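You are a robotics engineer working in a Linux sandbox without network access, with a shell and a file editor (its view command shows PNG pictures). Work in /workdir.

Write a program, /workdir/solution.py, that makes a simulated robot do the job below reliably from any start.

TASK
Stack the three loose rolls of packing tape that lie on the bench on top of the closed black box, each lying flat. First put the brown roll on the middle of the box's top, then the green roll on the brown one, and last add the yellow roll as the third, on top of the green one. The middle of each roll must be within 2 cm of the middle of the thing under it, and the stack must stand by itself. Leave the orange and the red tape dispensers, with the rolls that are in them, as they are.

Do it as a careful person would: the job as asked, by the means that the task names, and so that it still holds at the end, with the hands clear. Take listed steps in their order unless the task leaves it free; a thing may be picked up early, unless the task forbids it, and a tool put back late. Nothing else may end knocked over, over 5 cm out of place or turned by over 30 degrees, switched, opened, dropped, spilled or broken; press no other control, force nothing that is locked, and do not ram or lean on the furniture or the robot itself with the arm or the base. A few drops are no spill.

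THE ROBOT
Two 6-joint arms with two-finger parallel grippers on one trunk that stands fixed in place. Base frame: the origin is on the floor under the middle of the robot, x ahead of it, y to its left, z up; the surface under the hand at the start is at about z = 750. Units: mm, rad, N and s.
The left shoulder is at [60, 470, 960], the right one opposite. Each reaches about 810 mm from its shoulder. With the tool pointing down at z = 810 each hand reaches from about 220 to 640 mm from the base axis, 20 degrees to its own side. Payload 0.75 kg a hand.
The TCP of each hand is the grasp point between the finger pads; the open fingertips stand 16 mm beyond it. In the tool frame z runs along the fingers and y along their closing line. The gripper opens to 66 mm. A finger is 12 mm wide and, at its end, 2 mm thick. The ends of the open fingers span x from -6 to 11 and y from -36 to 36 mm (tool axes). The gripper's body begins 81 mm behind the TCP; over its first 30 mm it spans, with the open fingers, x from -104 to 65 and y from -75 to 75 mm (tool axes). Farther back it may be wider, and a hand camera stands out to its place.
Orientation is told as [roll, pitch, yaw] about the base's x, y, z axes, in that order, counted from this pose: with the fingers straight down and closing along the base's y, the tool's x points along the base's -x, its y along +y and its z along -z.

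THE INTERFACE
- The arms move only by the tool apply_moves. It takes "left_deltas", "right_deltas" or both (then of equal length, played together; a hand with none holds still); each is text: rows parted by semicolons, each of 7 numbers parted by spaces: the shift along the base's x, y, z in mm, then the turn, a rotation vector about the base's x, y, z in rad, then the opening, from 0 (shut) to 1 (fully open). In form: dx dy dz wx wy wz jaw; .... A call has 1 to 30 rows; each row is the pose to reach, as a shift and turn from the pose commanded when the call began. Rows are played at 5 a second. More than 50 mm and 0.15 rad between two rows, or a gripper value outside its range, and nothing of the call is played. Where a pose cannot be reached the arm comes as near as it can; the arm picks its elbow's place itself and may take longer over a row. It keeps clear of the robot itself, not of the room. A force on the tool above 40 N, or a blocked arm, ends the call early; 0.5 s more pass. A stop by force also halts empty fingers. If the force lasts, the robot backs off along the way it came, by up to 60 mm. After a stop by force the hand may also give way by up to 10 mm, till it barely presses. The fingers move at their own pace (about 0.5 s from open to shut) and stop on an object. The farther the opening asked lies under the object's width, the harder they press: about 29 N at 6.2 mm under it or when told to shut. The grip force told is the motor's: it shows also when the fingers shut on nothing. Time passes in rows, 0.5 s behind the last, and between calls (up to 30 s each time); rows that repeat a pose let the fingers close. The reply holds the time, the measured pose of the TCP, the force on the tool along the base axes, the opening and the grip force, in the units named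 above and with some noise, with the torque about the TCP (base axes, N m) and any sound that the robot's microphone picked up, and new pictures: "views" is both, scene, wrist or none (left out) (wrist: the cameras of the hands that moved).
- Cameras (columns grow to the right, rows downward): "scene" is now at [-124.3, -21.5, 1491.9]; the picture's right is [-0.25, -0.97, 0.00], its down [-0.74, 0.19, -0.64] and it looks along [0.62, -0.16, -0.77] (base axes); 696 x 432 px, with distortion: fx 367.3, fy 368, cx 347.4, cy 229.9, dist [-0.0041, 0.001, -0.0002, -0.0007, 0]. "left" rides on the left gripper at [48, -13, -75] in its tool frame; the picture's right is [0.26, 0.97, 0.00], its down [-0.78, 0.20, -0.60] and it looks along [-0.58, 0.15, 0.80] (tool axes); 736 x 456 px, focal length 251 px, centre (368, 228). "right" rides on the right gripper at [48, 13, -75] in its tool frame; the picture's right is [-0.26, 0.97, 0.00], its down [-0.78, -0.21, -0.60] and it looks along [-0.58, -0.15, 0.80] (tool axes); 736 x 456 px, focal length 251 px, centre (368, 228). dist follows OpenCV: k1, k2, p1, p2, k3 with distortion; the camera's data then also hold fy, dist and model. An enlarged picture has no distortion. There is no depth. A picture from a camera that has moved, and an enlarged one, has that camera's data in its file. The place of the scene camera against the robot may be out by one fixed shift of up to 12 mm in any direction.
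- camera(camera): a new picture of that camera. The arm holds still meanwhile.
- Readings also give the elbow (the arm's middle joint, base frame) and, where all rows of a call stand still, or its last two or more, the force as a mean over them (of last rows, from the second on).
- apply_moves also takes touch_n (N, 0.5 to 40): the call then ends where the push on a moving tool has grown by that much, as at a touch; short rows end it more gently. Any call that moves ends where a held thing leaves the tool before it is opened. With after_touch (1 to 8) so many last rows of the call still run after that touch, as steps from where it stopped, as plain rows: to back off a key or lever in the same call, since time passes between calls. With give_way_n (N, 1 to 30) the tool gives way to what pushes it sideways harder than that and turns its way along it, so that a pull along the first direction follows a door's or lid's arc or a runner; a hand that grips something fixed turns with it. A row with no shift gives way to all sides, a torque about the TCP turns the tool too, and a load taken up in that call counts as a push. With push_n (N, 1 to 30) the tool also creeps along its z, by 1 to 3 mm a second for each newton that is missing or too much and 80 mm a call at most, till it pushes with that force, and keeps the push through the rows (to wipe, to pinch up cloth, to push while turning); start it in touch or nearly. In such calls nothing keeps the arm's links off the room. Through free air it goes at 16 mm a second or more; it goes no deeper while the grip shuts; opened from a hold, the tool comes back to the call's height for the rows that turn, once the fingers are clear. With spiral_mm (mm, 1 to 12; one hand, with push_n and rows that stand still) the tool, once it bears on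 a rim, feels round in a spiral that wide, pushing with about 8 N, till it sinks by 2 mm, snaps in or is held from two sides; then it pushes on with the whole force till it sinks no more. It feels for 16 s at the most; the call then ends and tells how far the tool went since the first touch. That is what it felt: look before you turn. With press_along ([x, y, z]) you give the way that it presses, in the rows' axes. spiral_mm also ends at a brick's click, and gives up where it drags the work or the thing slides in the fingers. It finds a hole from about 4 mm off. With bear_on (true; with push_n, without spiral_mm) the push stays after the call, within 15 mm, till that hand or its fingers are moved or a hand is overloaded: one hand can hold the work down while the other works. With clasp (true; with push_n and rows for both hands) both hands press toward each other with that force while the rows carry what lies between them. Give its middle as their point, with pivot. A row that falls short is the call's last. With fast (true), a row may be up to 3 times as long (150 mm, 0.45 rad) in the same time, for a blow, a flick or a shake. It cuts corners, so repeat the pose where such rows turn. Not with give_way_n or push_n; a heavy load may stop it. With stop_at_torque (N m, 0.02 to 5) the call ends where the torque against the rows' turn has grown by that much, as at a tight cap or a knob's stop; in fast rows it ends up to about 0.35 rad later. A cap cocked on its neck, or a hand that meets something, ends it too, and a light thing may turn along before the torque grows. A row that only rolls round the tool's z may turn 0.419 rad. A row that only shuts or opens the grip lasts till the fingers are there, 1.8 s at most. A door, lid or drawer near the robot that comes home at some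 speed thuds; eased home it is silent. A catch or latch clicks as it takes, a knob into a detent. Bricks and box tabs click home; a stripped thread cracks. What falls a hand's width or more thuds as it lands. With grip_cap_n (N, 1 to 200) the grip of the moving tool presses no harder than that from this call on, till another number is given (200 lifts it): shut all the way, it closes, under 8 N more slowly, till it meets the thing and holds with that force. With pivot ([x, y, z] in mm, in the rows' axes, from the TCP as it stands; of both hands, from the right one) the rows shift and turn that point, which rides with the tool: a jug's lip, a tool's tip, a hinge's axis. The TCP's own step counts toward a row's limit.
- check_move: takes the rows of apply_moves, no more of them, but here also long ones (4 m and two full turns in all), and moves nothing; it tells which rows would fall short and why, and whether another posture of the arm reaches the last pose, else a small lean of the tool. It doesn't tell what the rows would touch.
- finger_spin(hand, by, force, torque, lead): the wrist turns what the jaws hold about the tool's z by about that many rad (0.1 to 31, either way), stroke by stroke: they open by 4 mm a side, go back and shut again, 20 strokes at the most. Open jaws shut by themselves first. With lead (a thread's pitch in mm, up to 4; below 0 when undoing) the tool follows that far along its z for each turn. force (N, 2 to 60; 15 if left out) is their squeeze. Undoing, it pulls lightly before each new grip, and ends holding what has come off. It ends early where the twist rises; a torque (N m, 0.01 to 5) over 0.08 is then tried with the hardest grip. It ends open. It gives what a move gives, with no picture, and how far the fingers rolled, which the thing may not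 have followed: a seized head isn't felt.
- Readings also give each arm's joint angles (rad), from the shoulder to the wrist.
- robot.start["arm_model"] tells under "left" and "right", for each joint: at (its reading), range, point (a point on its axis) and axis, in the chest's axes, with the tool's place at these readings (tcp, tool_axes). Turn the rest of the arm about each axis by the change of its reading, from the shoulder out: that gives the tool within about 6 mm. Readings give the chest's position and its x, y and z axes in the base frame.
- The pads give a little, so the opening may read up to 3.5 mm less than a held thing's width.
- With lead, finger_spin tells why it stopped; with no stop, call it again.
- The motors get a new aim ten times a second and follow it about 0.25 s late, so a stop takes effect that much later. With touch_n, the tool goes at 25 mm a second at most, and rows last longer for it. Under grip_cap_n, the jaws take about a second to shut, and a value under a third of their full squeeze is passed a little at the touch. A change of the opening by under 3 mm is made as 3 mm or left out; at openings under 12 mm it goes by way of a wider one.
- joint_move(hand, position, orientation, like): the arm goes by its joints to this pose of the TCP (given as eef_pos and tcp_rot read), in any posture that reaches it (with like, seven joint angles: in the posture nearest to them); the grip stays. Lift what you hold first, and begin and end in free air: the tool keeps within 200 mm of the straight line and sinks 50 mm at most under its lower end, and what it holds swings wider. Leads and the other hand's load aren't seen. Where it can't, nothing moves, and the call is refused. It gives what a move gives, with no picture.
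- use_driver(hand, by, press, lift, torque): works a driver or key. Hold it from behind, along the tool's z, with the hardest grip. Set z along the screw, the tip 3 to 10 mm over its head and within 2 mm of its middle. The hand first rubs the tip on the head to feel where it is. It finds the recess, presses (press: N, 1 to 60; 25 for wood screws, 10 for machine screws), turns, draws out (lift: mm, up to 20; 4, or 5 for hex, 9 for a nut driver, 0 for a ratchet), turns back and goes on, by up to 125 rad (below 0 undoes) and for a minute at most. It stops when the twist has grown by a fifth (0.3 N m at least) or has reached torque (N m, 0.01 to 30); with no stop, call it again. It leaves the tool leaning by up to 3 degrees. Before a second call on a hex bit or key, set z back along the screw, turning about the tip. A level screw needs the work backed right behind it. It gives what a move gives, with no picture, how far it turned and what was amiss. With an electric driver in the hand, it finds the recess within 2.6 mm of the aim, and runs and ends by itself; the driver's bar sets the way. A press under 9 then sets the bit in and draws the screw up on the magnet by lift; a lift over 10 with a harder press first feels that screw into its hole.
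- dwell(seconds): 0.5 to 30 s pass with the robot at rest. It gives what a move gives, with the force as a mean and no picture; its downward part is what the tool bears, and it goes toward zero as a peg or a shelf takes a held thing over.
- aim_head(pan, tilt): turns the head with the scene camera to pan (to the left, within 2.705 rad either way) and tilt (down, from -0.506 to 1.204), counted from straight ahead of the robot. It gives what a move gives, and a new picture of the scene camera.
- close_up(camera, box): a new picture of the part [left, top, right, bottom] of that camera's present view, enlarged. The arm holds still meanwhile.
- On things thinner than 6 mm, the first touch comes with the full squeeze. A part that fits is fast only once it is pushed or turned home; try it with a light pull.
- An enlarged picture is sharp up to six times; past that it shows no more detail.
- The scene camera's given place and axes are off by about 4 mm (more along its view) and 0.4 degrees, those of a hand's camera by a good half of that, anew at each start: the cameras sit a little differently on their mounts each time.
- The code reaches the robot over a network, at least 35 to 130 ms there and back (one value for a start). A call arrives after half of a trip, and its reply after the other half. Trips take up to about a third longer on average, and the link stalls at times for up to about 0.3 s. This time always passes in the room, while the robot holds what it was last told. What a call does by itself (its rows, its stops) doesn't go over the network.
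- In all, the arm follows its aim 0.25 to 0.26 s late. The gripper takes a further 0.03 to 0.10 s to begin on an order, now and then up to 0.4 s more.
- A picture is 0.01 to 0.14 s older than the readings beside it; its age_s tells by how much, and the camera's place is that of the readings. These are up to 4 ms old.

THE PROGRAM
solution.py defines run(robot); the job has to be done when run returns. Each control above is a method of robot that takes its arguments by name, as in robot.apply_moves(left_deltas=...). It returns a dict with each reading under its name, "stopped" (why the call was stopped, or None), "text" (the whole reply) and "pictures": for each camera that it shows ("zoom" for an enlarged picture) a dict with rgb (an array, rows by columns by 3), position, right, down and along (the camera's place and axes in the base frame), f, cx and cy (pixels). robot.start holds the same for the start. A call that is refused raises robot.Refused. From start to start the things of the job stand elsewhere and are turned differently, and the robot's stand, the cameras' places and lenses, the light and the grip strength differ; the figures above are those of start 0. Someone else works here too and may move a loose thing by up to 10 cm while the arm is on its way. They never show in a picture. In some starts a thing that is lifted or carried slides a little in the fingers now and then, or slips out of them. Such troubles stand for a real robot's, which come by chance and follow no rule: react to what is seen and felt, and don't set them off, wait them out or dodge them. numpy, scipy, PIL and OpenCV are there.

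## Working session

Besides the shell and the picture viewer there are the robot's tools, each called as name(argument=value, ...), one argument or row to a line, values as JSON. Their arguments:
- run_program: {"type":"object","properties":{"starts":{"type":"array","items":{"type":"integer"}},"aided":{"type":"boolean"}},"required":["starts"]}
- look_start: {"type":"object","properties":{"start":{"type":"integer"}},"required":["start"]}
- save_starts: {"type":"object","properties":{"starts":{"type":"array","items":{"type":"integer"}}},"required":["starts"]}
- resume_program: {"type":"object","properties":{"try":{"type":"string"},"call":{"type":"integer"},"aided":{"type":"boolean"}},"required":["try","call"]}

Start 0 reads:
time_s: 0.0
left_eef_pos: [350.5, 49.7, 978.2]
left_tcp_rot: [0.011, 0.009, 0.0]
left_ft_force: [-0.1, 0.0, 0.3]
left_torque: [-0.01, 0.0, -0.01]
left_opening: 66.0
left_grasp_force: 0.0
left_joint angles: [0.965, 0.576, 0.0, 0.998, 0.002, 1.581, 0.963]
left_elbow: [180.7, 294.1, 1179.1]
right_eef_pos: [344.8, -364.1, 1015.2]
right_tcp_rot: [-0.002, 0.007, 0.002]
right_ft_force: [0.1, -0.9, -0.6]
right_torque: [0.03, -0.01, -0.01]
right_opening: 66.0
right_grasp_force: 0.0
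right_joint angles: [0.356, -0.166, 0.0, 1.906, 0.0, 1.408, 0.353]
right_elbow: [68.8, -467.1, 1265.9]
chest position: [0.1, 0.1, 960.2]
chest axes: [[1.0, 0.0, 0.0], [0.0, 1.0, 0.0], [0.0, 0.0, 1.0]]
head pan, tilt: [-0.255, 0.874]
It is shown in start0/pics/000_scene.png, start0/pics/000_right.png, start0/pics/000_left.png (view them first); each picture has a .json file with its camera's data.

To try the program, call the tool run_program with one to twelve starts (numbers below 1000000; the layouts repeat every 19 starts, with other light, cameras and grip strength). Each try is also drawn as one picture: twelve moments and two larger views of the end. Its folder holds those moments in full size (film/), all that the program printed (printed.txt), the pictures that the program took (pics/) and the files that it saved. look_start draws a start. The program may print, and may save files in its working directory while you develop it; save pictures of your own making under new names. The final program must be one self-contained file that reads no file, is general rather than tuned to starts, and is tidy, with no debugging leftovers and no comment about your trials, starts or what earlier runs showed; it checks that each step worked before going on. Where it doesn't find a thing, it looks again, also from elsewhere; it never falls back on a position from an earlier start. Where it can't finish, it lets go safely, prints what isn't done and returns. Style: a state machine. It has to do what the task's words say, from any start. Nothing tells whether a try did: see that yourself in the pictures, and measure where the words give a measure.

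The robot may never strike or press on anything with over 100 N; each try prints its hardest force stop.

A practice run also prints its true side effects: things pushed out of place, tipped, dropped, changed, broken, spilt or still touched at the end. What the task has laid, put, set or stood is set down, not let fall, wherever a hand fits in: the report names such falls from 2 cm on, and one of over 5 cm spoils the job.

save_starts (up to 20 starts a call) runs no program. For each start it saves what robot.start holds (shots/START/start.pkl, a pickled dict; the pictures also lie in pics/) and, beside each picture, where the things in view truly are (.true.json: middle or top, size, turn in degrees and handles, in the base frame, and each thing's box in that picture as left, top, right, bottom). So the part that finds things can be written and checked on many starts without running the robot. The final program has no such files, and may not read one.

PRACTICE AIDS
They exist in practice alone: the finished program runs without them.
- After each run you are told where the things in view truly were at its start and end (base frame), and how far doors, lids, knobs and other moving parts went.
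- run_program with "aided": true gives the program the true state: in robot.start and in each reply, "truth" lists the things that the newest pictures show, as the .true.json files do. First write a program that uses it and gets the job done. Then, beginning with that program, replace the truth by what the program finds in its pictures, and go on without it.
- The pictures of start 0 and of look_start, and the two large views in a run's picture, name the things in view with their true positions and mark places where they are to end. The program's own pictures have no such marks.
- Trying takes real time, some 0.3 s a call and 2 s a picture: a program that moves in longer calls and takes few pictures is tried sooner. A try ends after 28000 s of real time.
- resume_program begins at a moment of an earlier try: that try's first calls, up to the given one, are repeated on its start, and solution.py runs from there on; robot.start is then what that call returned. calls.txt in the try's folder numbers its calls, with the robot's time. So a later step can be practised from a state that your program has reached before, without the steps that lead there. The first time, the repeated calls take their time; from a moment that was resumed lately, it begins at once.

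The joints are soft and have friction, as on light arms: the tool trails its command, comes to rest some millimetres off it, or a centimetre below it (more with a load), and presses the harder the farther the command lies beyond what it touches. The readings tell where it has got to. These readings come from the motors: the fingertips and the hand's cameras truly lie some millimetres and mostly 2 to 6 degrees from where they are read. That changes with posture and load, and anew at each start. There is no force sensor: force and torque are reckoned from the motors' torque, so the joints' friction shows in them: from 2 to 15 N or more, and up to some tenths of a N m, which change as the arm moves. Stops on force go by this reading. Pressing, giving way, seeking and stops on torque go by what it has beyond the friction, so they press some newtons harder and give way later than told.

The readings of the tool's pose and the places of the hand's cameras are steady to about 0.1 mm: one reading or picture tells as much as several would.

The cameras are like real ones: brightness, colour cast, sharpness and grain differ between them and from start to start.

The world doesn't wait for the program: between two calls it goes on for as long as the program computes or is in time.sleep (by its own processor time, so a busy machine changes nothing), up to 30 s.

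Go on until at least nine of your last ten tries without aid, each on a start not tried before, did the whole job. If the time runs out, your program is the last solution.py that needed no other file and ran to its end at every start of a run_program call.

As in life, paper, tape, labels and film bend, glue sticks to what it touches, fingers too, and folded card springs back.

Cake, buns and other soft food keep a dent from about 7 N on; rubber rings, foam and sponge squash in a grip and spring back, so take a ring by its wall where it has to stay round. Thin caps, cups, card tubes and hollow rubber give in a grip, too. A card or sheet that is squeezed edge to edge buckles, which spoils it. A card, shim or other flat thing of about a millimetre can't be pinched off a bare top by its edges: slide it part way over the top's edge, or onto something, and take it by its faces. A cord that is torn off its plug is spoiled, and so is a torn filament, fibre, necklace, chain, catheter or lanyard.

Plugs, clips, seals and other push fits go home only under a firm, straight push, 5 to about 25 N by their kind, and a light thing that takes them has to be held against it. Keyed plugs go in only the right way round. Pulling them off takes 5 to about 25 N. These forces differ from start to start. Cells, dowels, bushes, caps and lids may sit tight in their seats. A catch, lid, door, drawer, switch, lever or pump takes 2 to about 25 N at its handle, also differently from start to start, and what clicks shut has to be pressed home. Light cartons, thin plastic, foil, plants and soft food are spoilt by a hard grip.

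```bash
cd /workdir; ls -laR . | head -50; cat start0/pics/*.json; nproc; python3 -V; pip list 2>/dev/null
```

```text
.:
total 16
drwxr-xr-x  4 agent agent 4096 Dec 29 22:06 .
drwxr-xr-x 22 root  root  4096 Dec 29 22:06 ..
drwxr-xr-x  2 agent agent 4096 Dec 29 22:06 pics
drwxr-xr-x  3 agent agent 4096 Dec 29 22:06 start0

./pics:
total 8
drwxr-xr-x 2 agent agent 4096 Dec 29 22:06 .
drwxr-xr-x 4 agent agent 4096 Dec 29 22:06 ..

./start0:
total 12
drwxr-xr-x 3 agent agent 4096 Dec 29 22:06 .
drwxr-xr-x 4 agent agent 4096 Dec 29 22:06 ..
drwxr-xr-x 2 agent agent 4096 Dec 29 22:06 pics

./start0/pics:
total 1344
drwxr-xr-x 2 agent agent   4096 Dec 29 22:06 .
drwxr-xr-x 3 agent agent   4096 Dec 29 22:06 ..
-rw-r--r-- 1 agent agent    195 Jan  1  1970 000_left.json
-rw-r--r-- 1 agent agent 500516 Jan  1  1970 000_left.png
-rw-r--r-- 1 agent agent    198 Jan  1  1970 000_right.json
-rw-r--r-- 1 agent agent 445069 Jan  1  1970 000_right.png
-rw-r--r-- 1 agent agent    276 Jan  1  1970 000_scene.json
-rw-r--r-- 1 agent agent 403130 Jan  1  1970 000_scene.png
{"position": [303.9, 35.1, 1053.1], "right": [-0.2559, 0.9666, 0.0124], "down": [0.7803, 0.1989, 0.5929], "along": [0.5706, 0.1614, -0.8052], "f": 251.0, "cx": 368.0, "cy": 228.0, "age_s": 0.099}{"position": [298.0, -351.5, 1089.7], "right": [0.2535, 0.9673, -0.0025], "down": [0.7795, -0.2028, 0.5927], "along": [0.5728, -0.1522, -0.8055], "f": 251.0, "cx": 368.0, "cy": 228.0, "age_s": 0.09}{"position": [-124.3, -21.5, 1491.9], "right": [-0.2513, -0.9679, 0.0], "down": [-0.7421, 0.1927, -0.642], "along": [0.6214, -0.1614, -0.7667], "f": 367.3, "cx": 347.4, "cy": 229.9, "fy": 368.0, "dist": [-0.0041, 0.001, -0.0002, -0.0007, 0], "model": "radial", "age_s": 0.116}2
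Python 3.13.15
```

View /workdir/start0/pics/000_scene.png

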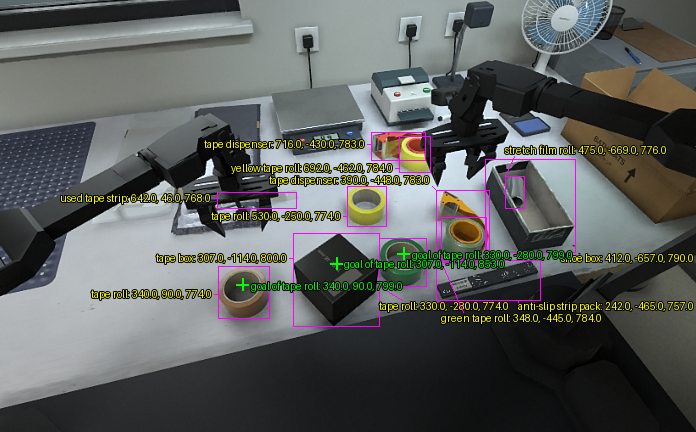

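View /workdir/start0/pics/000_right.png

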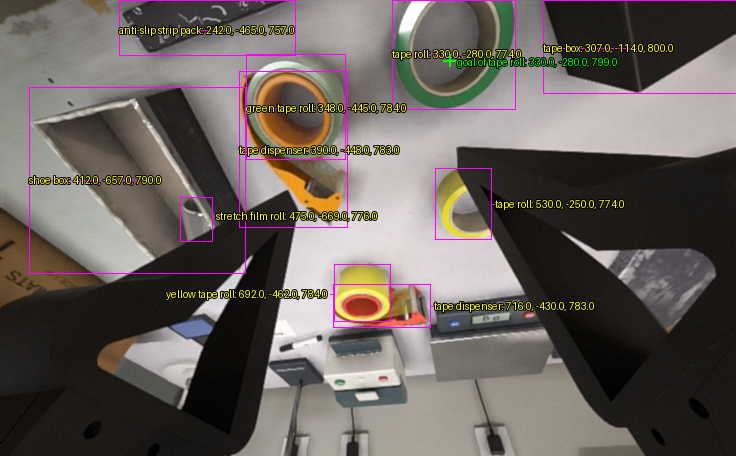

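View /workdir/start0/pics/000_left.png

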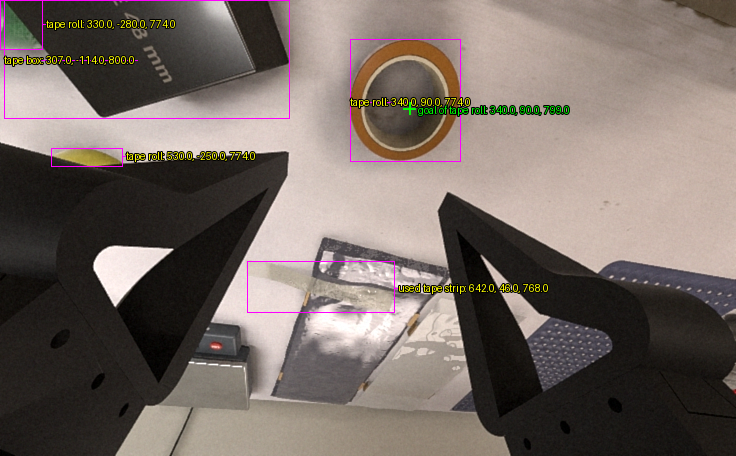

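save_starts(
  starts=[0,1,2,3,4,5,6,7,8,9,10,11,12,13,14,15,16,17,18,19],
)

```text
shots/0: start.pkl, pics/000_scene.true.json, pics/000_right.true.json, pics/000_left.true.json
shots/1: start.pkl, pics/000_scene.true.json, pics/000_right.true.json, pics/000_left.true.json
shots/2: start.pkl, pics/000_scene.true.json, pics/000_right.true.json, pics/000_left.true.json
shots/3: start.pkl, pics/000_scene.true.json, pics/000_right.true.json, pics/000_left.true.json
shots/4: start.pkl, pics/000_scene.true.json, pics/000_right.true.json, pics/000_left.true.json
shots/5: start.pkl, pics/000_scene.true.json, pics/000_right.true.json, pics/000_left.true.json
shots/6: start.pkl, pics/000_scene.true.json, pics/000_right.true.json, pics/000_left.true.json
shots/7: start.pkl, pics/000_scene.true.json, pics/000_right.true.json, pics/000_left.true.json
shots/8: start.pkl, pics/000_scene.true.json, pics/000_right.true.json, pics/000_left.true.json
shots/9: start.pkl, pics/000_scene.true.json, pics/000_right.true.json, pics/000_left.true.json
shots/10: start.pkl, pics/000_scene.true.json, pics/000_right.true.json, pics/000_left.true.json
shots/11: start.pkl, pics/000_scene.true.json, pics/000_right.true.json, pics/000_left.true.json
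shots/12: start.pkl, pics/000_scene.true.json, pics/000_right.true.json, pics/000_left.true.json
shots/13: start.pkl, pics/000_scene.true.json, pics/000_right.true.json, pics/000_left.true.json
shots/14: start.pkl, pics/000_scene.true.json, pics/000_right.true.json, pics/000_left.true.json
shots/15: start.pkl, pics/000_scene.true.json, pics/000_right.true.json, pics/000_left.true.json
shots/16: start.pkl, pics/000_scene.true.json, pics/000_right.true.json, pics/000_left.true.json
shots/17: start.pkl, pics/000_scene.true.json, pics/000_right.true.json, pics/000_left.true.json
shots/18: start.pkl, pics/000_scene.true.json, pics/000_right.true.json, pics/000_left.true.json
shots/19: start.pkl, pics/000_scene.true.json, pics/000_right.true.json, pics/000_left.true.json
```

```bash
cd /workdir; ls -R shots/0; cat shots/0/pics/000_scene.true.json; python3 -c "
import pickle
d=pickle.load(open('shots/0/start.pkl','rb'))
for k,v in d.items():
    if k=='pictures':
        for c,p in v.items(): print(c,{a:(b if a!='rgb' else b.shape) for a,b in p.items()})
    else: print(k,repr(v))
"; python3 -c "
import numpy, scipy, PIL, cv2; print(numpy.__version__, scipy.__version__, PIL.__version__, cv2.__version__)
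try:
  import matplotlib; print('mpl')
except Exception as e: print(e)"
```

```text
shots/0:
pics
start.pkl

shots/0/pics:
000_left.json
000_left.png
000_left.true.json
000_right.json
000_right.png
000_right.true.json
000_scene.json
000_scene.png
000_scene.true.json
{"time_s": 0.0, "things": [{"name": "tape roll", "centre": [340.0, 90.0, 774.0], "size": [107.0, 101.0, 48.0], "yaw": -90.0, "tilt": 0, "foot_top_z": [750.0, 798.0], "box": [218, 266, 269, 318]}, {"name": "tape box", "centre": [307.0, -114.0, 800.0], "size": [130.0, 130.0, 100.0], "yaw": 27.0, "tilt": 0, "foot_top_z": [750.0, 850.0], "box": [293, 233, 379, 326]}, {"name": "tape roll", "centre": [330.0, -280.0, 774.0], "size": [111.0, 105.0, 48.0], "yaw": -90.0, "tilt": 0, "foot_top_z": [750.0, 798.0], "box": [379, 238, 426, 286]}, {"name": "tape roll", "centre": [530.0, -250.0, 774.0], "size": [107.0, 101.0, 48.0], "yaw": -90.0, "tilt": 0, "foot_top_z": [750.0, 798.0], "box": [347, 186, 386, 226]}, {"name": "tape dispenser", "centre": [390.0, -448.0, 783.0], "size": [122.0, 176.0, 67.0], "yaw": -60.0, "tilt": 0, "foot_top_z": [750.0, 817.0], "box": [436, 190, 489, 259]}, {"name": "tape dispenser", "centre": [716.0, -430.0, 783.0], "size": [122.0, 180.0, 67.0], "yaw": -2.0, "tilt": 0, "foot_top_z": [750.0, 817.0], "box": [371, 132, 425, 160]}, {"name": "green tape roll", "centre": [348.0, -445.0, 784.0], "moves": "turns", "axis": [0.0, 0.0, 1.0], "pivot": [348.0, -445.0, 783.0], "now": -0.0, "shut_open": [0.0, 360.0], "box": [441, 217, 486, 262]}, {"name": "anti-slip strip pack", "centre": [242.0, -465.0, 757.0], "size": [250.0, 34.0, 14.0], "yaw": -88.0, "tilt": 0, "foot_top_z": [750.0, 764.0], "box": [436, 260, 540, 300]}, {"name": "used tape strip", "centre": [642.0, 46.0, 768.0], "corners": [[663.0, -79.0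, 750.0], [658.0, 172.0, 791.0], [620.0, 171.0, 777.0], [625.0, -80.0, 750.0]], "top_z": 791.0, "own_corners": [[663.0, -79.0, 750.0], [658.0, 172.0, 791.0], [620.0, 171.0, 777.0], [625.0, -80.0, 750.0]], "lies_open": 1.0, "box": [217, 192, 296, 208]}, {"name": "shoe box", "centre": [412.0, -657.0, 790.0], "size": [156.0, 248.0, 80.0], "yaw": -90.0, "tilt": 0, "foot_top_z": [750.0, 830.0], "box": [485, 159, 575, 252]}, {"name": "stretch film roll", "centre": [475.0, -669.0, 776.0], "size": [46.0, 46.0, 86.0], "yaw": -120.0, "tilt": 90, "foot_top_z": [753.0, 799.0], "box": [505, 176, 524, 208]}, {"name": "yellow tape roll", "centre": [692.0, -462.0, 784.0], "moves": "turns", "axis": [0.0, 0.0, 1.0], "pivot": [692.0, -462.0, 783.0], "now": -0.0, "shut_open": [0.0, 360.0], "box": [399, 136, 430, 172]}]}stopped None
text 'time_s: 0.0\nleft_eef_pos: [350.5, 49.7, 978.2]\nleft_tcp_rot: [0.011, 0.009, 0.0]\nleft_ft_force: [-0.1, 0.0, 0.3]\nleft_torque: [-0.01, 0.0, -0.01]\nleft_opening: 66.0\nleft_grasp_force: 0.0\nleft_joint angles: [0.965, 0.576, 0.0, 0.998, 0.002, 1.581, 0.963]\nleft_elbow: [180.7, 294.1, 1179.1]\nright_eef_pos: [344.8, -364.1, 1015.2]\nright_tcp_rot: [-0.002, 0.007, 0.002]\nright_ft_force: [0.1, -0.9, -0.6]\nright_torque: [0.03, -0.01, -0.01]\nright_opening: 66.0\nright_grasp_force: 0.0\nright_joint angles: [0.356, -0.166, 0.0, 1.906, 0.0, 1.408, 0.353]\nright_elbow: [68.8, -467.1, 1265.9]\nchest position: [0.1, 0.1, 960.2]\nchest axes: [[1.0, 0.0, 0.0], [0.0, 1.0, 0.0], [0.0, 0.0, 1.0]]\nhead pan, tilt: [-0.255, 0.874]'
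time_s 0.0
left_eef_pos [350.5, 49.7, 978.2]
left_tcp_rot [0.011, 0.009, 0.0]
left_ft_force [-0.1, 0.0, 0.3]
left_torque [-0.01, 0.0, -0.01]
left_opening 66.0
left_grasp_force 0.0
left_joint angles [0.965, 0.576, 0.0, 0.998, 0.002, 1.581, 0.963]
left_elbow [180.7, 294.1, 1179.1]
right_eef_pos [344.8, -364.1, 1015.2]
right_tcp_rot [-0.002, 0.007, 0.002]
right_ft_force [0.1, -0.9, -0.6]
right_torque [0.03, -0.01, -0.01]
right_opening 66.0
right_grasp_force 0.0
right_joint angles [0.356, -0.166, 0.0, 1.906, 0.0, 1.408, 0.353]
right_elbow [68.8, -467.1, 1265.9]
chest position [0.1, 0.1, 960.2]
chest axes [[1.0, 0.0, 0.0], [0.0, 1.0, 0.0], [0.0, 0.0, 1.0]]
head pan, tilt [-0.255, 0.874]
scene {'position': array([-124.3,  -21.5, 1491.9]), 'right': array([-0.2513, -0.9679,  0.    ]), 'down': array([-0.7421,  0.1927, -0.642 ]), 'along': array([ 0.6214, -0.1614, -0.7667]), 'f': 367.3, 'cx': 347.4, 'cy': 229.9, 'fy': 368.0, 'dist': array([-0.0041,  0.001 , -0.0002, -0.0007,  0.    ]), 'model': 'radial', 'age_s': 0.116, 'rgb': (432, 696, 3)}
right {'position': array([ 298. , -351.5, 1089.7]), 'right': array([ 0.2535,  0.9673, -0.0025]), 'down': array([ 0.7795, -0.2028,  0.5927]), 'along': array([ 0.5728, -0.1522, -0.8055]), 'f': 251.0, 'cx': 368.0, 'cy': 228.0, 'age_s': 0.09, 'rgb': (456, 736, 3)}
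left {'position': array([ 303.9,   35.1, 1053.1]), 'right': array([-0.2559,  0.9666,  0.0124]), 'down': array([0.7803, 0.1989, 0.5929]), 'along': array([ 0.5706,  0.1614, -0.8052]), 'f': 251.0, 'cx': 368.0, 'cy': 228.0, 'age_s': 0.099, 'rgb': (456, 736, 3)}
arm_model {'left': {'at': [0.96569, 0.57683, 0.0, 0.99746, 0.0014, 1.58162, 0.96412], 'range': [[-3.05433, 3.05433], [-1.81514, 1.22173], [0.0, 0.0], [0.03491, 3.10669], [-3.05433, 3.05433], [-1.8326, 2.19911], [-3.05433, 3.05433]], 'point': [[60.0, 470.0, -48.0], [60.0, 470.0, 0.0], [60.0, 470.0, 0.0], [181.4, 294.4, 219.0], [295.2, 129.9, 218.3], [352.1, 47.7, 217.9], [351.1, 48.8, 113.2]], 'axis': [[0.0, 0.0, -1.0], [0.8225, 0.5688, 0.0], [0.0, 0.0, 0.0], [0.8225, 0.5688, 0.0], [-0.5688, 0.8225, 0.0035], [0.8225, 0.5688, -0.0014], [0.0093, -0.011, 0.9999]], 'slides': [False, False, False, False, False, False, False], 'tcp': [350.3, 49.8, 18.2], 'tool_axes': [[-1.0, 0.0008, 0.0085], [0.0009, 0.9999, 0.011], [-0.0085, 0.011, -0.9999]]}, 'right': {'at': [0.3557, -0.16528, 0.0, 1.90573, 0.0007, 1.40848, 0.35291], 'range': [[-3.05433, 3.05433], [-1.81514, 1.22173], [0.0, 0.0], [0.03491, 3.10669], [-3.05433, 3.05433], [-1.8326, 2.19911], [-3.05433, 3.05433]], 'point': [[60.0, -470.0, -48.1], [60.0, -470.0, 0.0], [60.0, -470.0, 0.0], [68.8, -466.7, 305.7], [253.6, -398.1, 271.9], [346.0, -363.7, 255.0], [345.3, -363.9, 150.3]], 'axis': [[0.0, 0.0, 1.0], [-0.3483, 0.9374, 0.0], [0.0, 0.0, 0.0], [-0.3483, 0.9374, 0.0], [0.9239, 0.3433, -0.1689], [-0.3482, 0.9374, 0.0007], [-0.0071, -0.0019, -1.0]], 'slides': [False, False, False, False, False, False, False], 'tcp': [344.7, -364.1, 55.3], 'tool_axes': [[-1.0, -0.0018, 0.0063], [-0.0018, 1.0, -0.0019], [-0.0063, -0.0019, -1.0]]}}
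2.3.5 1.16.1 12.3.0 4.12.0
No module named 'matplotlib'
```

```bash
cd /workdir; python3 -c "
import pickle,json,numpy as np
from PIL import Image
for s in range(20):
    d=pickle.load(open(f'shots/{s}/start.pkl','rb'))
    t=json.load(open(f'shots/{s}/pics/000_scene.true.json'))['things']
    print(s,'L',d['left_eef_pos'],'R',d['right_eef_pos'],d['head pan, tilt'],d['scene']['position'],d['scene']['f'])
    for x in t:
        if x['name'] in('tape roll','tape box','tape dispenser'): print('    ',x['name'],x['centre'],x['size'],x['yaw'],x['foot_top_z'])
for k in range(0,20,4):
    im=Image.new('RGB',(696*2,432*2))
    for i in range(4):
        d=pickle.load(open(f'shots/{k+i}/start.pkl','rb'))
        im.paste(Image.fromarray(d['scene']['rgb']),(696*(i%2),432*(i//2)))
    im.save(f'pics/m{k}.png')
"
```

```text
Traceback (most recent call last):
  File "<string>", line 7, in <module>
    print(s,'L',d['left_eef_pos'],'R',d['right_eef_pos'],d['head pan, tilt'],d['scene']['position'],d['scene']['f'])
                                                                             ~^^^^^^^^^
KeyError: 'scene'
```

View /workdir/pics/m0.png

```text
The path /workdir/pics/m0.png does not exist. Please provide a valid path.
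```

View /workdir/pics/m4.png

```text
The path /workdir/pics/m4.png does not exist. Please provide a valid path.
```

```bash
cd /workdir; python3 -c "
import pickle,json,numpy as np
from PIL import Image
for s in range(20):
    d=pickle.load(open(f'shots/{s}/start.pkl','rb'))
    t=json.load(open(f'shots/{s}/pics/000_scene.true.json'))['things']
    sc=d['pictures']['scene']
    print(s,'L',d['left_eef_pos'],'R',d['right_eef_pos'],d['head pan, tilt'],sc['position'],sc['f'],d['chest position'])
    for x in t:
        if x['name'] in('tape roll','tape box','tape dispenser'): print('    ',x['name'],x['centre'],x['size'],x['yaw'],x['foot_top_z'])
for k in range(0,20,4):
    im=Image.new('RGB',(696*2,432*2))
    for i in range(4):
        d=pickle.load(open(f'shots/{k+i}/start.pkl','rb'))
        im.paste(Image.fromarray(d['pictures']['scene']['rgb']),(696*(i%2),432*(i//2)))
    im.save(f'pics/m{k}.png')
"
```

```text
0 L [350.5, 49.7, 978.2] R [344.8, -364.1, 1015.2] [-0.255, 0.874] [-124.3  -21.5 1491.9] 367.3 [0.1, 0.1, 960.2]
     tape roll [340.0, 90.0, 774.0] [107.0, 101.0, 48.0] -90.0 [750.0, 798.0]
     tape box [307.0, -114.0, 800.0] [130.0, 130.0, 100.0] 27.0 [750.0, 850.0]
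     tape roll [330.0, -280.0, 774.0] [111.0, 105.0, 48.0] -90.0 [750.0, 798.0]
     tape roll [530.0, -250.0, 774.0] [107.0, 101.0, 48.0] -90.0 [750.0, 798.0]
     tape dispenser [390.0, -448.0, 783.0] [122.0, 176.0, 67.0] -60.0 [750.0, 817.0]
     tape dispenser [716.0, -430.0, 783.0] [122.0, 180.0, 67.0] -2.0 [750.0, 817.0]
1 L [351.5, 40.8, 978.2] R [345.3, -236.0, 1072.2] [-0.333, 0.866] [-125.7  -28.  1492.7] 377.1 [-0.1, 0.2, 960.1]
     tape roll [340.0, 140.0, 774.0] [107.0, 101.0, 48.0] -90.0 [750.0, 798.0]
     tape box [315.0, -56.0, 800.0] [130.0, 130.0, 100.0] 158.0 [750.0, 850.0]
     tape roll [330.0, -230.0, 774.0] [111.0, 105.0, 48.0] -90.0 [750.0, 798.0]
     tape roll [530.0, -200.0, 774.0] [107.0, 101.0, 48.0] -90.0 [750.0, 798.0]
     tape dispenser [376.0, -377.0, 783.0] [122.0, 176.0, 67.0] 89.0 [750.0, 817.0]
     tape dispenser [631.0, -374.0, 783.0] [122.0, 180.0, 67.0] -63.0 [750.0, 817.0]
2 L [340.3, 95.4, 1012.0] R [261.8, -124.0, 1096.8] [-0.033, 0.972] [-128.2   -2.5 1483.8] 363.4 [0.2, -0.0, 959.8]
     tape roll [340.0, 190.0, 774.0] [107.0, 101.0, 48.0] -90.0 [750.0, 798.0]
     tape box [319.0, -17.0, 800.0] [130.0, 130.0, 100.0] -72.0 [750.0, 850.0]
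     tape roll [330.0, -180.0, 774.0] [111.0, 105.0, 48.0] -90.0 [750.0, 798.0]
     tape roll [530.0, -150.0, 774.0] [107.0, 101.0, 48.0] -90.0 [750.0, 798.0]
     tape dispenser [374.0, -348.0, 783.0] [122.0, 176.0, 67.0] -100.0 [750.0, 817.0]
     tape dispenser [651.0, -331.0, 783.0] [122.0, 180.0, 67.0] 9.0 [750.0, 817.0]
3 L [350.9, 47.2, 1013.4] R [302.3, -184.6, 1077.5] [-0.197, 0.904] [-125.1  -16.4 1489.3] 367.1 [0.0, -0.1, 960.0]
     tape roll [390.0, 140.0, 774.0] [107.0, 101.0, 48.0] -90.0 [750.0, 798.0]
     tape box [355.0, -65.0, 800.0] [130.0, 130.0, 100.0] -137.0 [750.0, 850.0]
     tape roll [380.0, -230.0, 774.0] [111.0, 105.0, 48.0] -90.0 [750.0, 798.0]
     tape roll [580.0, -200.0, 774.0] [107.0, 101.0, 48.0] -90.0 [750.0, 798.0]
     tape dispenser [478.0, -413.0, 783.0] [122.0, 176.0, 67.0] -4.0 [750.0, 817.0]
     tape dispenser [744.0, -512.0, 783.0] [122.0, 180.0, 67.0] -26.0 [750.0, 817.0]
4 L [388.2, 154.1, 979.5] R [264.8, -118.4, 1075.6] [-0.197, 0.815] [-119.8  -17.5 1496.9] 374.2 [-0.1, -0.2, 959.9]
     tape roll [340.0, 190.0, 774.0] [107.0, 101.0, 48.0] -90.0 [750.0, 798.0]
     tape box [346.0, -18.0, 800.0] [130.0, 130.0, 100.0] -165.0 [750.0, 850.0]
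     tape roll [330.0, -180.0, 774.0] [111.0, 105.0, 48.0] -90.0 [750.0, 798.0]
     tape roll [530.0, -150.0, 774.0] [107.0, 101.0, 48.0] -90.0 [750.0, 798.0]
     tape dispenser [365.0, -369.0, 783.0] [122.0, 176.0, 67.0] -90.0 [750.0, 817.0]
     tape dispenser [678.0, -418.0, 783.0] [122.0, 180.0, 67.0] 93.0 [750.0, 817.0]
5 L [283.1, 65.3, 1059.5] R [392.5, -229.1, 1036.9] [-0.093, 0.801] [-117.6   -8.3 1498.3] 347.8 [-0.0, 0.1, 959.9]
     tape roll [340.0, 140.0, 774.0] [107.0, 101.0, 48.0] -90.0 [750.0, 798.0]
     tape box [297.0, -76.0, 800.0] [130.0, 130.0, 100.0] 161.0 [750.0, 850.0]
     tape roll [330.0, -230.0, 774.0] [111.0, 105.0, 48.0] -90.0 [750.0, 798.0]
     tape roll [530.0, -200.0, 774.0] [107.0, 101.0, 48.0] -90.0 [750.0, 798.0]
     tape dispenser [383.0, -415.0, 783.0] [122.0, 176.0, 67.0] -96.0 [750.0, 817.0]
     tape dispenser [699.0, -453.0, 783.0] [122.0, 180.0, 67.0] -16.0 [750.0, 817.0]
6 L [340.3, 98.1, 1037.3] R [322.8, -145.9, 1047.6] [-0.312, 0.871] [-125.5  -26.2 1492.1] 336.8 [-0.1, 0.1, 960.1]
     tape roll [340.0, 190.0, 774.0] [107.0, 101.0, 48.0] -90.0 [750.0, 798.0]
     tape box [318.0, -19.0, 800.0] [130.0, 130.0, 100.0] -93.0 [750.0, 850.0]
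     tape roll [330.0, -180.0, 774.0] [111.0, 105.0, 48.0] -90.0 [750.0, 798.0]
     tape roll [530.0, -150.0, 774.0] [107.0, 101.0, 48.0] -90.0 [750.0, 798.0]
     tape dispenser [368.0, -339.0, 783.0] [122.0, 176.0, 67.0] 4.0 [750.0, 817.0]
     tape dispenser [671.0, -430.0, 783.0] [122.0, 180.0, 67.0] -68.0 [750.0, 817.0]
7 L [390.7, 148.6, 979.4] R [323.3, -144.5, 1064.5] [-0.04, 0.794] [-116.9   -3.7 1499. ] 348.2 [-0.1, -0.2, 959.9]
     tape roll [340.0, 190.0, 774.0] [107.0, 101.0, 48.0] -90.0 [750.0, 798.0]
     tape box [320.0, -24.0, 800.0] [130.0, 130.0, 100.0] -19.0 [750.0, 850.0]
     tape roll [330.0, -180.0, 774.0] [111.0, 105.0, 48.0] -90.0 [750.0, 798.0]
     tape roll [530.0, -150.0, 774.0] [107.0, 101.0, 48.0] -90.0 [750.0, 798.0]
     tape dispenser [365.0, -369.0, 783.0] [122.0, 176.0, 67.0] -90.0 [750.0, 817.0]
     tape dispenser [703.0, -424.0, 783.0] [122.0, 180.0, 67.0] -171.0 [750.0, 817.0]
8 L [348.8, 59.7, 977.7] R [323.7, -314.6, 1095.5] [-0.185, 0.899] [-124.6  -15.4 1489.8] 298.2 [0.1, 0.1, 960.2]
     tape roll [340.0, 90.0, 774.0] [107.0, 101.0, 48.0] -90.0 [750.0, 798.0]
     tape box [345.0, -119.0, 800.0] [130.0, 130.0, 100.0] -128.0 [750.0, 850.0]
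     tape roll [330.0, -280.0, 774.0] [111.0, 105.0, 48.0] -90.0 [750.0, 798.0]
     tape roll [530.0, -250.0, 774.0] [107.0, 101.0, 48.0] -90.0 [750.0, 798.0]
     tape dispenser [365.0, -469.0, 783.0] [122.0, 176.0, 67.0] -90.0 [750.0, 817.0]
     tape dispenser [673.0, -513.0, 783.0] [122.0, 180.0, 67.0] 16.0 [750.0, 817.0]
9 L [285.5, 50.6, 1064.9] R [430.1, -388.1, 1030.9] [-0.367, 1.063] [-139.7  -25.9 1477. ] 345.1 [0.0, -0.0, 960.0]
     tape roll [340.0, 90.0, 774.0] [107.0, 101.0, 48.0] -90.0 [750.0, 798.0]
     tape box [342.0, -119.0, 800.0] [130.0, 130.0, 100.0] -54.0 [750.0, 850.0]
     tape roll [330.0, -280.0, 774.0] [111.0, 105.0, 48.0] -90.0 [750.0, 798.0]
     tape roll [530.0, -250.0, 774.0] [107.0, 101.0, 48.0] -90.0 [750.0, 798.0]
     tape dispenser [372.0, -476.0, 783.0] [122.0, 176.0, 67.0] -80.0 [750.0, 817.0]
     tape dispenser [668.0, -420.0, 783.0] [122.0, 180.0, 67.0] 54.0 [750.0, 817.0]
10 L [343.3, 87.0, 978.9] R [350.4, -228.5, 1013.1] [-0.197, 0.958] [-128.7  -15.6 1484.9] 312.4 [0.1, -0.1, 960.0]
     tape roll [390.0, 140.0, 774.0] [107.0, 101.0, 48.0] -90.0 [750.0, 798.0]
     tape box [369.0, -79.0, 800.0] [130.0, 130.0, 100.0] -175.0 [750.0, 850.0]
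     tape roll [380.0, -230.0, 774.0] [111.0, 105.0, 48.0] -90.0 [750.0, 798.0]
     tape roll [580.0, -200.0, 774.0] [107.0, 101.0, 48.0] -90.0 [750.0, 798.0]
     tape dispenser [403.0, -417.0, 783.0] [122.0, 176.0, 67.0] 3.0 [750.0, 817.0]
     tape dispenser [724.0, -585.0, 783.0] [122.0, 180.0, 67.0] -142.0 [750.0, 817.0]
11 L [369.1, 195.8, 1012.8] R [332.1, -123.1, 1047.1] [-0.34, 0.822] [-123.5  -29.6 1496.4] 309.8 [-0.0, -0.1, 960.1]
     tape roll [340.0, 240.0, 774.0] [107.0, 101.0, 48.0] -90.0 [750.0, 798.0]
     tape box [334.0, 28.0, 800.0] [130.0, 130.0, 100.0] -70.0 [750.0, 850.0]
     tape roll [330.0, -130.0, 774.0] [111.0, 105.0, 48.0] -90.0 [750.0, 798.0]
     tape roll [530.0, -100.0, 774.0] [107.0, 101.0, 48.0] -90.0 [750.0, 798.0]
     tape dispenser [383.0, -303.0, 783.0] [122.0, 176.0, 67.0] 2.0 [750.0, 817.0]
     tape dispenser [643.0, -295.0, 783.0] [122.0, 180.0, 67.0] 35.0 [750.0, 817.0]
12 L [343.0, 88.4, 1029.8] R [303.9, -182.3, 1099.5] [-0.061, 0.899] [-123.3   -5.1 1489.8] 278.6 [-0.0, -0.0, 959.9]
     tape roll [340.0, 140.0, 774.0] [107.0, 101.0, 48.0] -90.0 [750.0, 798.0]
     tape box [307.0, -54.0, 800.0] [130.0, 130.0, 100.0] -2.0 [750.0, 850.0]
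     tape roll [330.0, -230.0, 774.0] [111.0, 105.0, 48.0] -90.0 [750.0, 798.0]
     tape roll [530.0, -200.0, 774.0] [107.0, 101.0, 48.0] -90.0 [750.0, 798.0]
     tape dispenser [365.0, -419.0, 783.0] [122.0, 176.0, 67.0] -90.0 [750.0, 817.0]
     tape dispenser [615.0, -391.0, 783.0] [122.0, 180.0, 67.0] -60.0 [750.0, 817.0]
13 L [351.7, 40.2, 977.2] R [398.0, -240.8, 1041.6] [-0.377, 0.824] [-124.8  -32.6 1496.2] 343.9 [-0.1, 0.1, 960.0]
     tape roll [340.0, 140.0, 774.0] [107.0, 101.0, 48.0] -90.0 [750.0, 798.0]
     tape box [338.0, -56.0, 800.0] [130.0, 130.0, 100.0] -110.0 [750.0, 850.0]
     tape roll [330.0, -230.0, 774.0] [111.0, 105.0, 48.0] -90.0 [750.0, 798.0]
     tape roll [530.0, -200.0, 774.0] [107.0, 101.0, 48.0] -90.0 [750.0, 798.0]
     tape dispenser [365.0, -419.0, 783.0] [122.0, 176.0, 67.0] -90.0 [750.0, 817.0]
     tape dispenser [674.0, -590.0, 783.0] [122.0, 180.0, 67.0] -75.0 [750.0, 817.0]
14 L [343.0, 86.2, 978.9] R [320.5, -151.2, 1060.0] [-0.133, 0.798] [-117.8  -11.8 1498.6] 277.9 [-0.0, -0.0, 959.9]
     tape roll [340.0, 190.0, 774.0] [107.0, 101.0, 48.0] -90.0 [750.0, 798.0]
     tape box [265.0, -27.0, 800.0] [130.0, 130.0, 100.0] -96.0 [750.0, 850.0]
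     tape roll [330.0, -180.0, 774.0] [111.0, 105.0, 48.0] -90.0 [750.0, 798.0]
     tape roll [530.0, -150.0, 774.0] [107.0, 101.0, 48.0] -90.0 [750.0, 798.0]
     tape dispenser [365.0, -369.0, 783.0] [122.0, 176.0, 67.0] -90.0 [750.0, 817.0]
     tape dispenser [696.0, -467.0, 783.0] [122.0, 180.0, 67.0] -81.0 [750.0, 817.0]
15 L [322.1, 148.4, 1067.4] R [323.4, -145.2, 1061.2] [-0.113, 0.859] [-121.2   -9.8 1493.2] 283.4 [0.1, 0.0, 960.0]
     tape roll [340.0, 190.0, 774.0] [107.0, 101.0, 48.0] -90.0 [750.0, 798.0]
     tape box [349.0, -5.0, 800.0] [130.0, 130.0, 100.0] 64.0 [750.0, 850.0]
     tape roll [330.0, -180.0, 774.0] [111.0, 105.0, 48.0] -90.0 [750.0, 798.0]
     tape roll [530.0, -150.0, 774.0] [107.0, 101.0, 48.0] -90.0 [750.0, 798.0]
     tape dispenser [397.0, -381.0, 783.0] [122.0, 176.0, 67.0] -108.0 [750.0, 817.0]
     tape dispenser [681.0, -396.0, 783.0] [122.0, 180.0, 67.0] -38.0 [750.0, 817.0]
16 L [288.3, 35.9, 1051.1] R [399.6, -236.3, 1015.2] [-0.192, 0.794] [-118.4  -17.2 1498.9] 307.4 [-0.0, 0.0, 959.9]
     tape roll [340.0, 140.0, 774.0] [107.0, 101.0, 48.0] -90.0 [750.0, 798.0]
     tape box [291.0, -67.0, 800.0] [130.0, 130.0, 100.0] 97.0 [750.0, 850.0]
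     tape roll [330.0, -230.0, 774.0] [111.0, 105.0, 48.0] -90.0 [750.0, 798.0]
     tape roll [530.0, -200.0, 774.0] [107.0, 101.0, 48.0] -90.0 [750.0, 798.0]
     tape dispenser [402.0, -373.0, 783.0] [122.0, 176.0, 67.0] -81.0 [750.0, 817.0]
     tape dispenser [679.0, -444.0, 783.0] [122.0, 180.0, 67.0] -142.0 [750.0, 817.0]
17 L [336.1, 110.9, 1028.2] R [357.5, -217.6, 1046.6] [-0.206, 0.782] [-118.1  -18.6 1500. ] 330.6 [-0.1, 0.0, 960.0]
     tape roll [340.0, 190.0, 774.0] [107.0, 101.0, 48.0] -90.0 [750.0, 798.0]
     tape box [345.0, -16.0, 800.0] [130.0, 130.0, 100.0] -42.0 [750.0, 850.0]
     tape roll [330.0, -180.0, 774.0] [111.0, 105.0, 48.0] -90.0 [750.0, 798.0]
     tape roll [530.0, -150.0, 774.0] [107.0, 101.0, 48.0] -90.0 [750.0, 798.0]
     tape dispenser [374.0, -354.0, 783.0] [122.0, 176.0, 67.0] -169.0 [750.0, 817.0]
     tape dispenser [613.0, -303.0, 783.0] [122.0, 180.0, 67.0] 71.0 [750.0, 817.0]
18 L [285.8, 49.4, 1042.3] R [365.6, -203.7, 1047.5] [-0.162, 0.918] [-125.4  -13.4 1488.2] 303.5 [0.0, 0.1, 959.9]
     tape roll [340.0, 140.0, 774.0] [107.0, 101.0, 48.0] -90.0 [750.0, 798.0]
     tape box [343.0, -70.0, 800.0] [130.0, 130.0, 100.0] 2.0 [750.0, 850.0]
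     tape roll [330.0, -230.0, 774.0] [111.0, 105.0, 48.0] -90.0 [750.0, 798.0]
     tape roll [530.0, -200.0, 774.0] [107.0, 101.0, 48.0] -90.0 [750.0, 798.0]
     tape dispenser [412.0, -412.0, 783.0] [122.0, 176.0, 67.0] 160.0 [750.0, 817.0]
     tape dispenser [670.0, -367.0, 783.0] [122.0, 180.0, 67.0] -1.0 [750.0, 817.0]
19 L [349.5, 56.7, 1021.7] R [331.2, -255.8, 1084.1] [-0.405, 0.997] [-136.2  -30.4 1481.8] 306.0 [0.0, -0.2, 959.9]
     tape roll [340.0, 90.0, 774.0] [107.0, 101.0, 48.0] -90.0 [750.0, 798.0]
     tape box [307.0, -114.0, 800.0] [130.0, 130.0, 100.0] 27.0 [750.0, 850.0]
     tape roll [330.0, -280.0, 774.0] [111.0, 105.0, 48.0] -90.0 [750.0, 798.0]
     tape roll [530.0, -250.0, 774.0] [107.0, 101.0, 48.0] -90.0 [750.0, 798.0]
     tape dispenser [389.0, -448.0, 783.0] [122.0, 176.0, 67.0] -60.0 [750.0, 817.0]
     tape dispenser [716.0, -431.0, 783.0] [122.0, 180.0, 67.0] -2.0 [750.0, 817.0]
```

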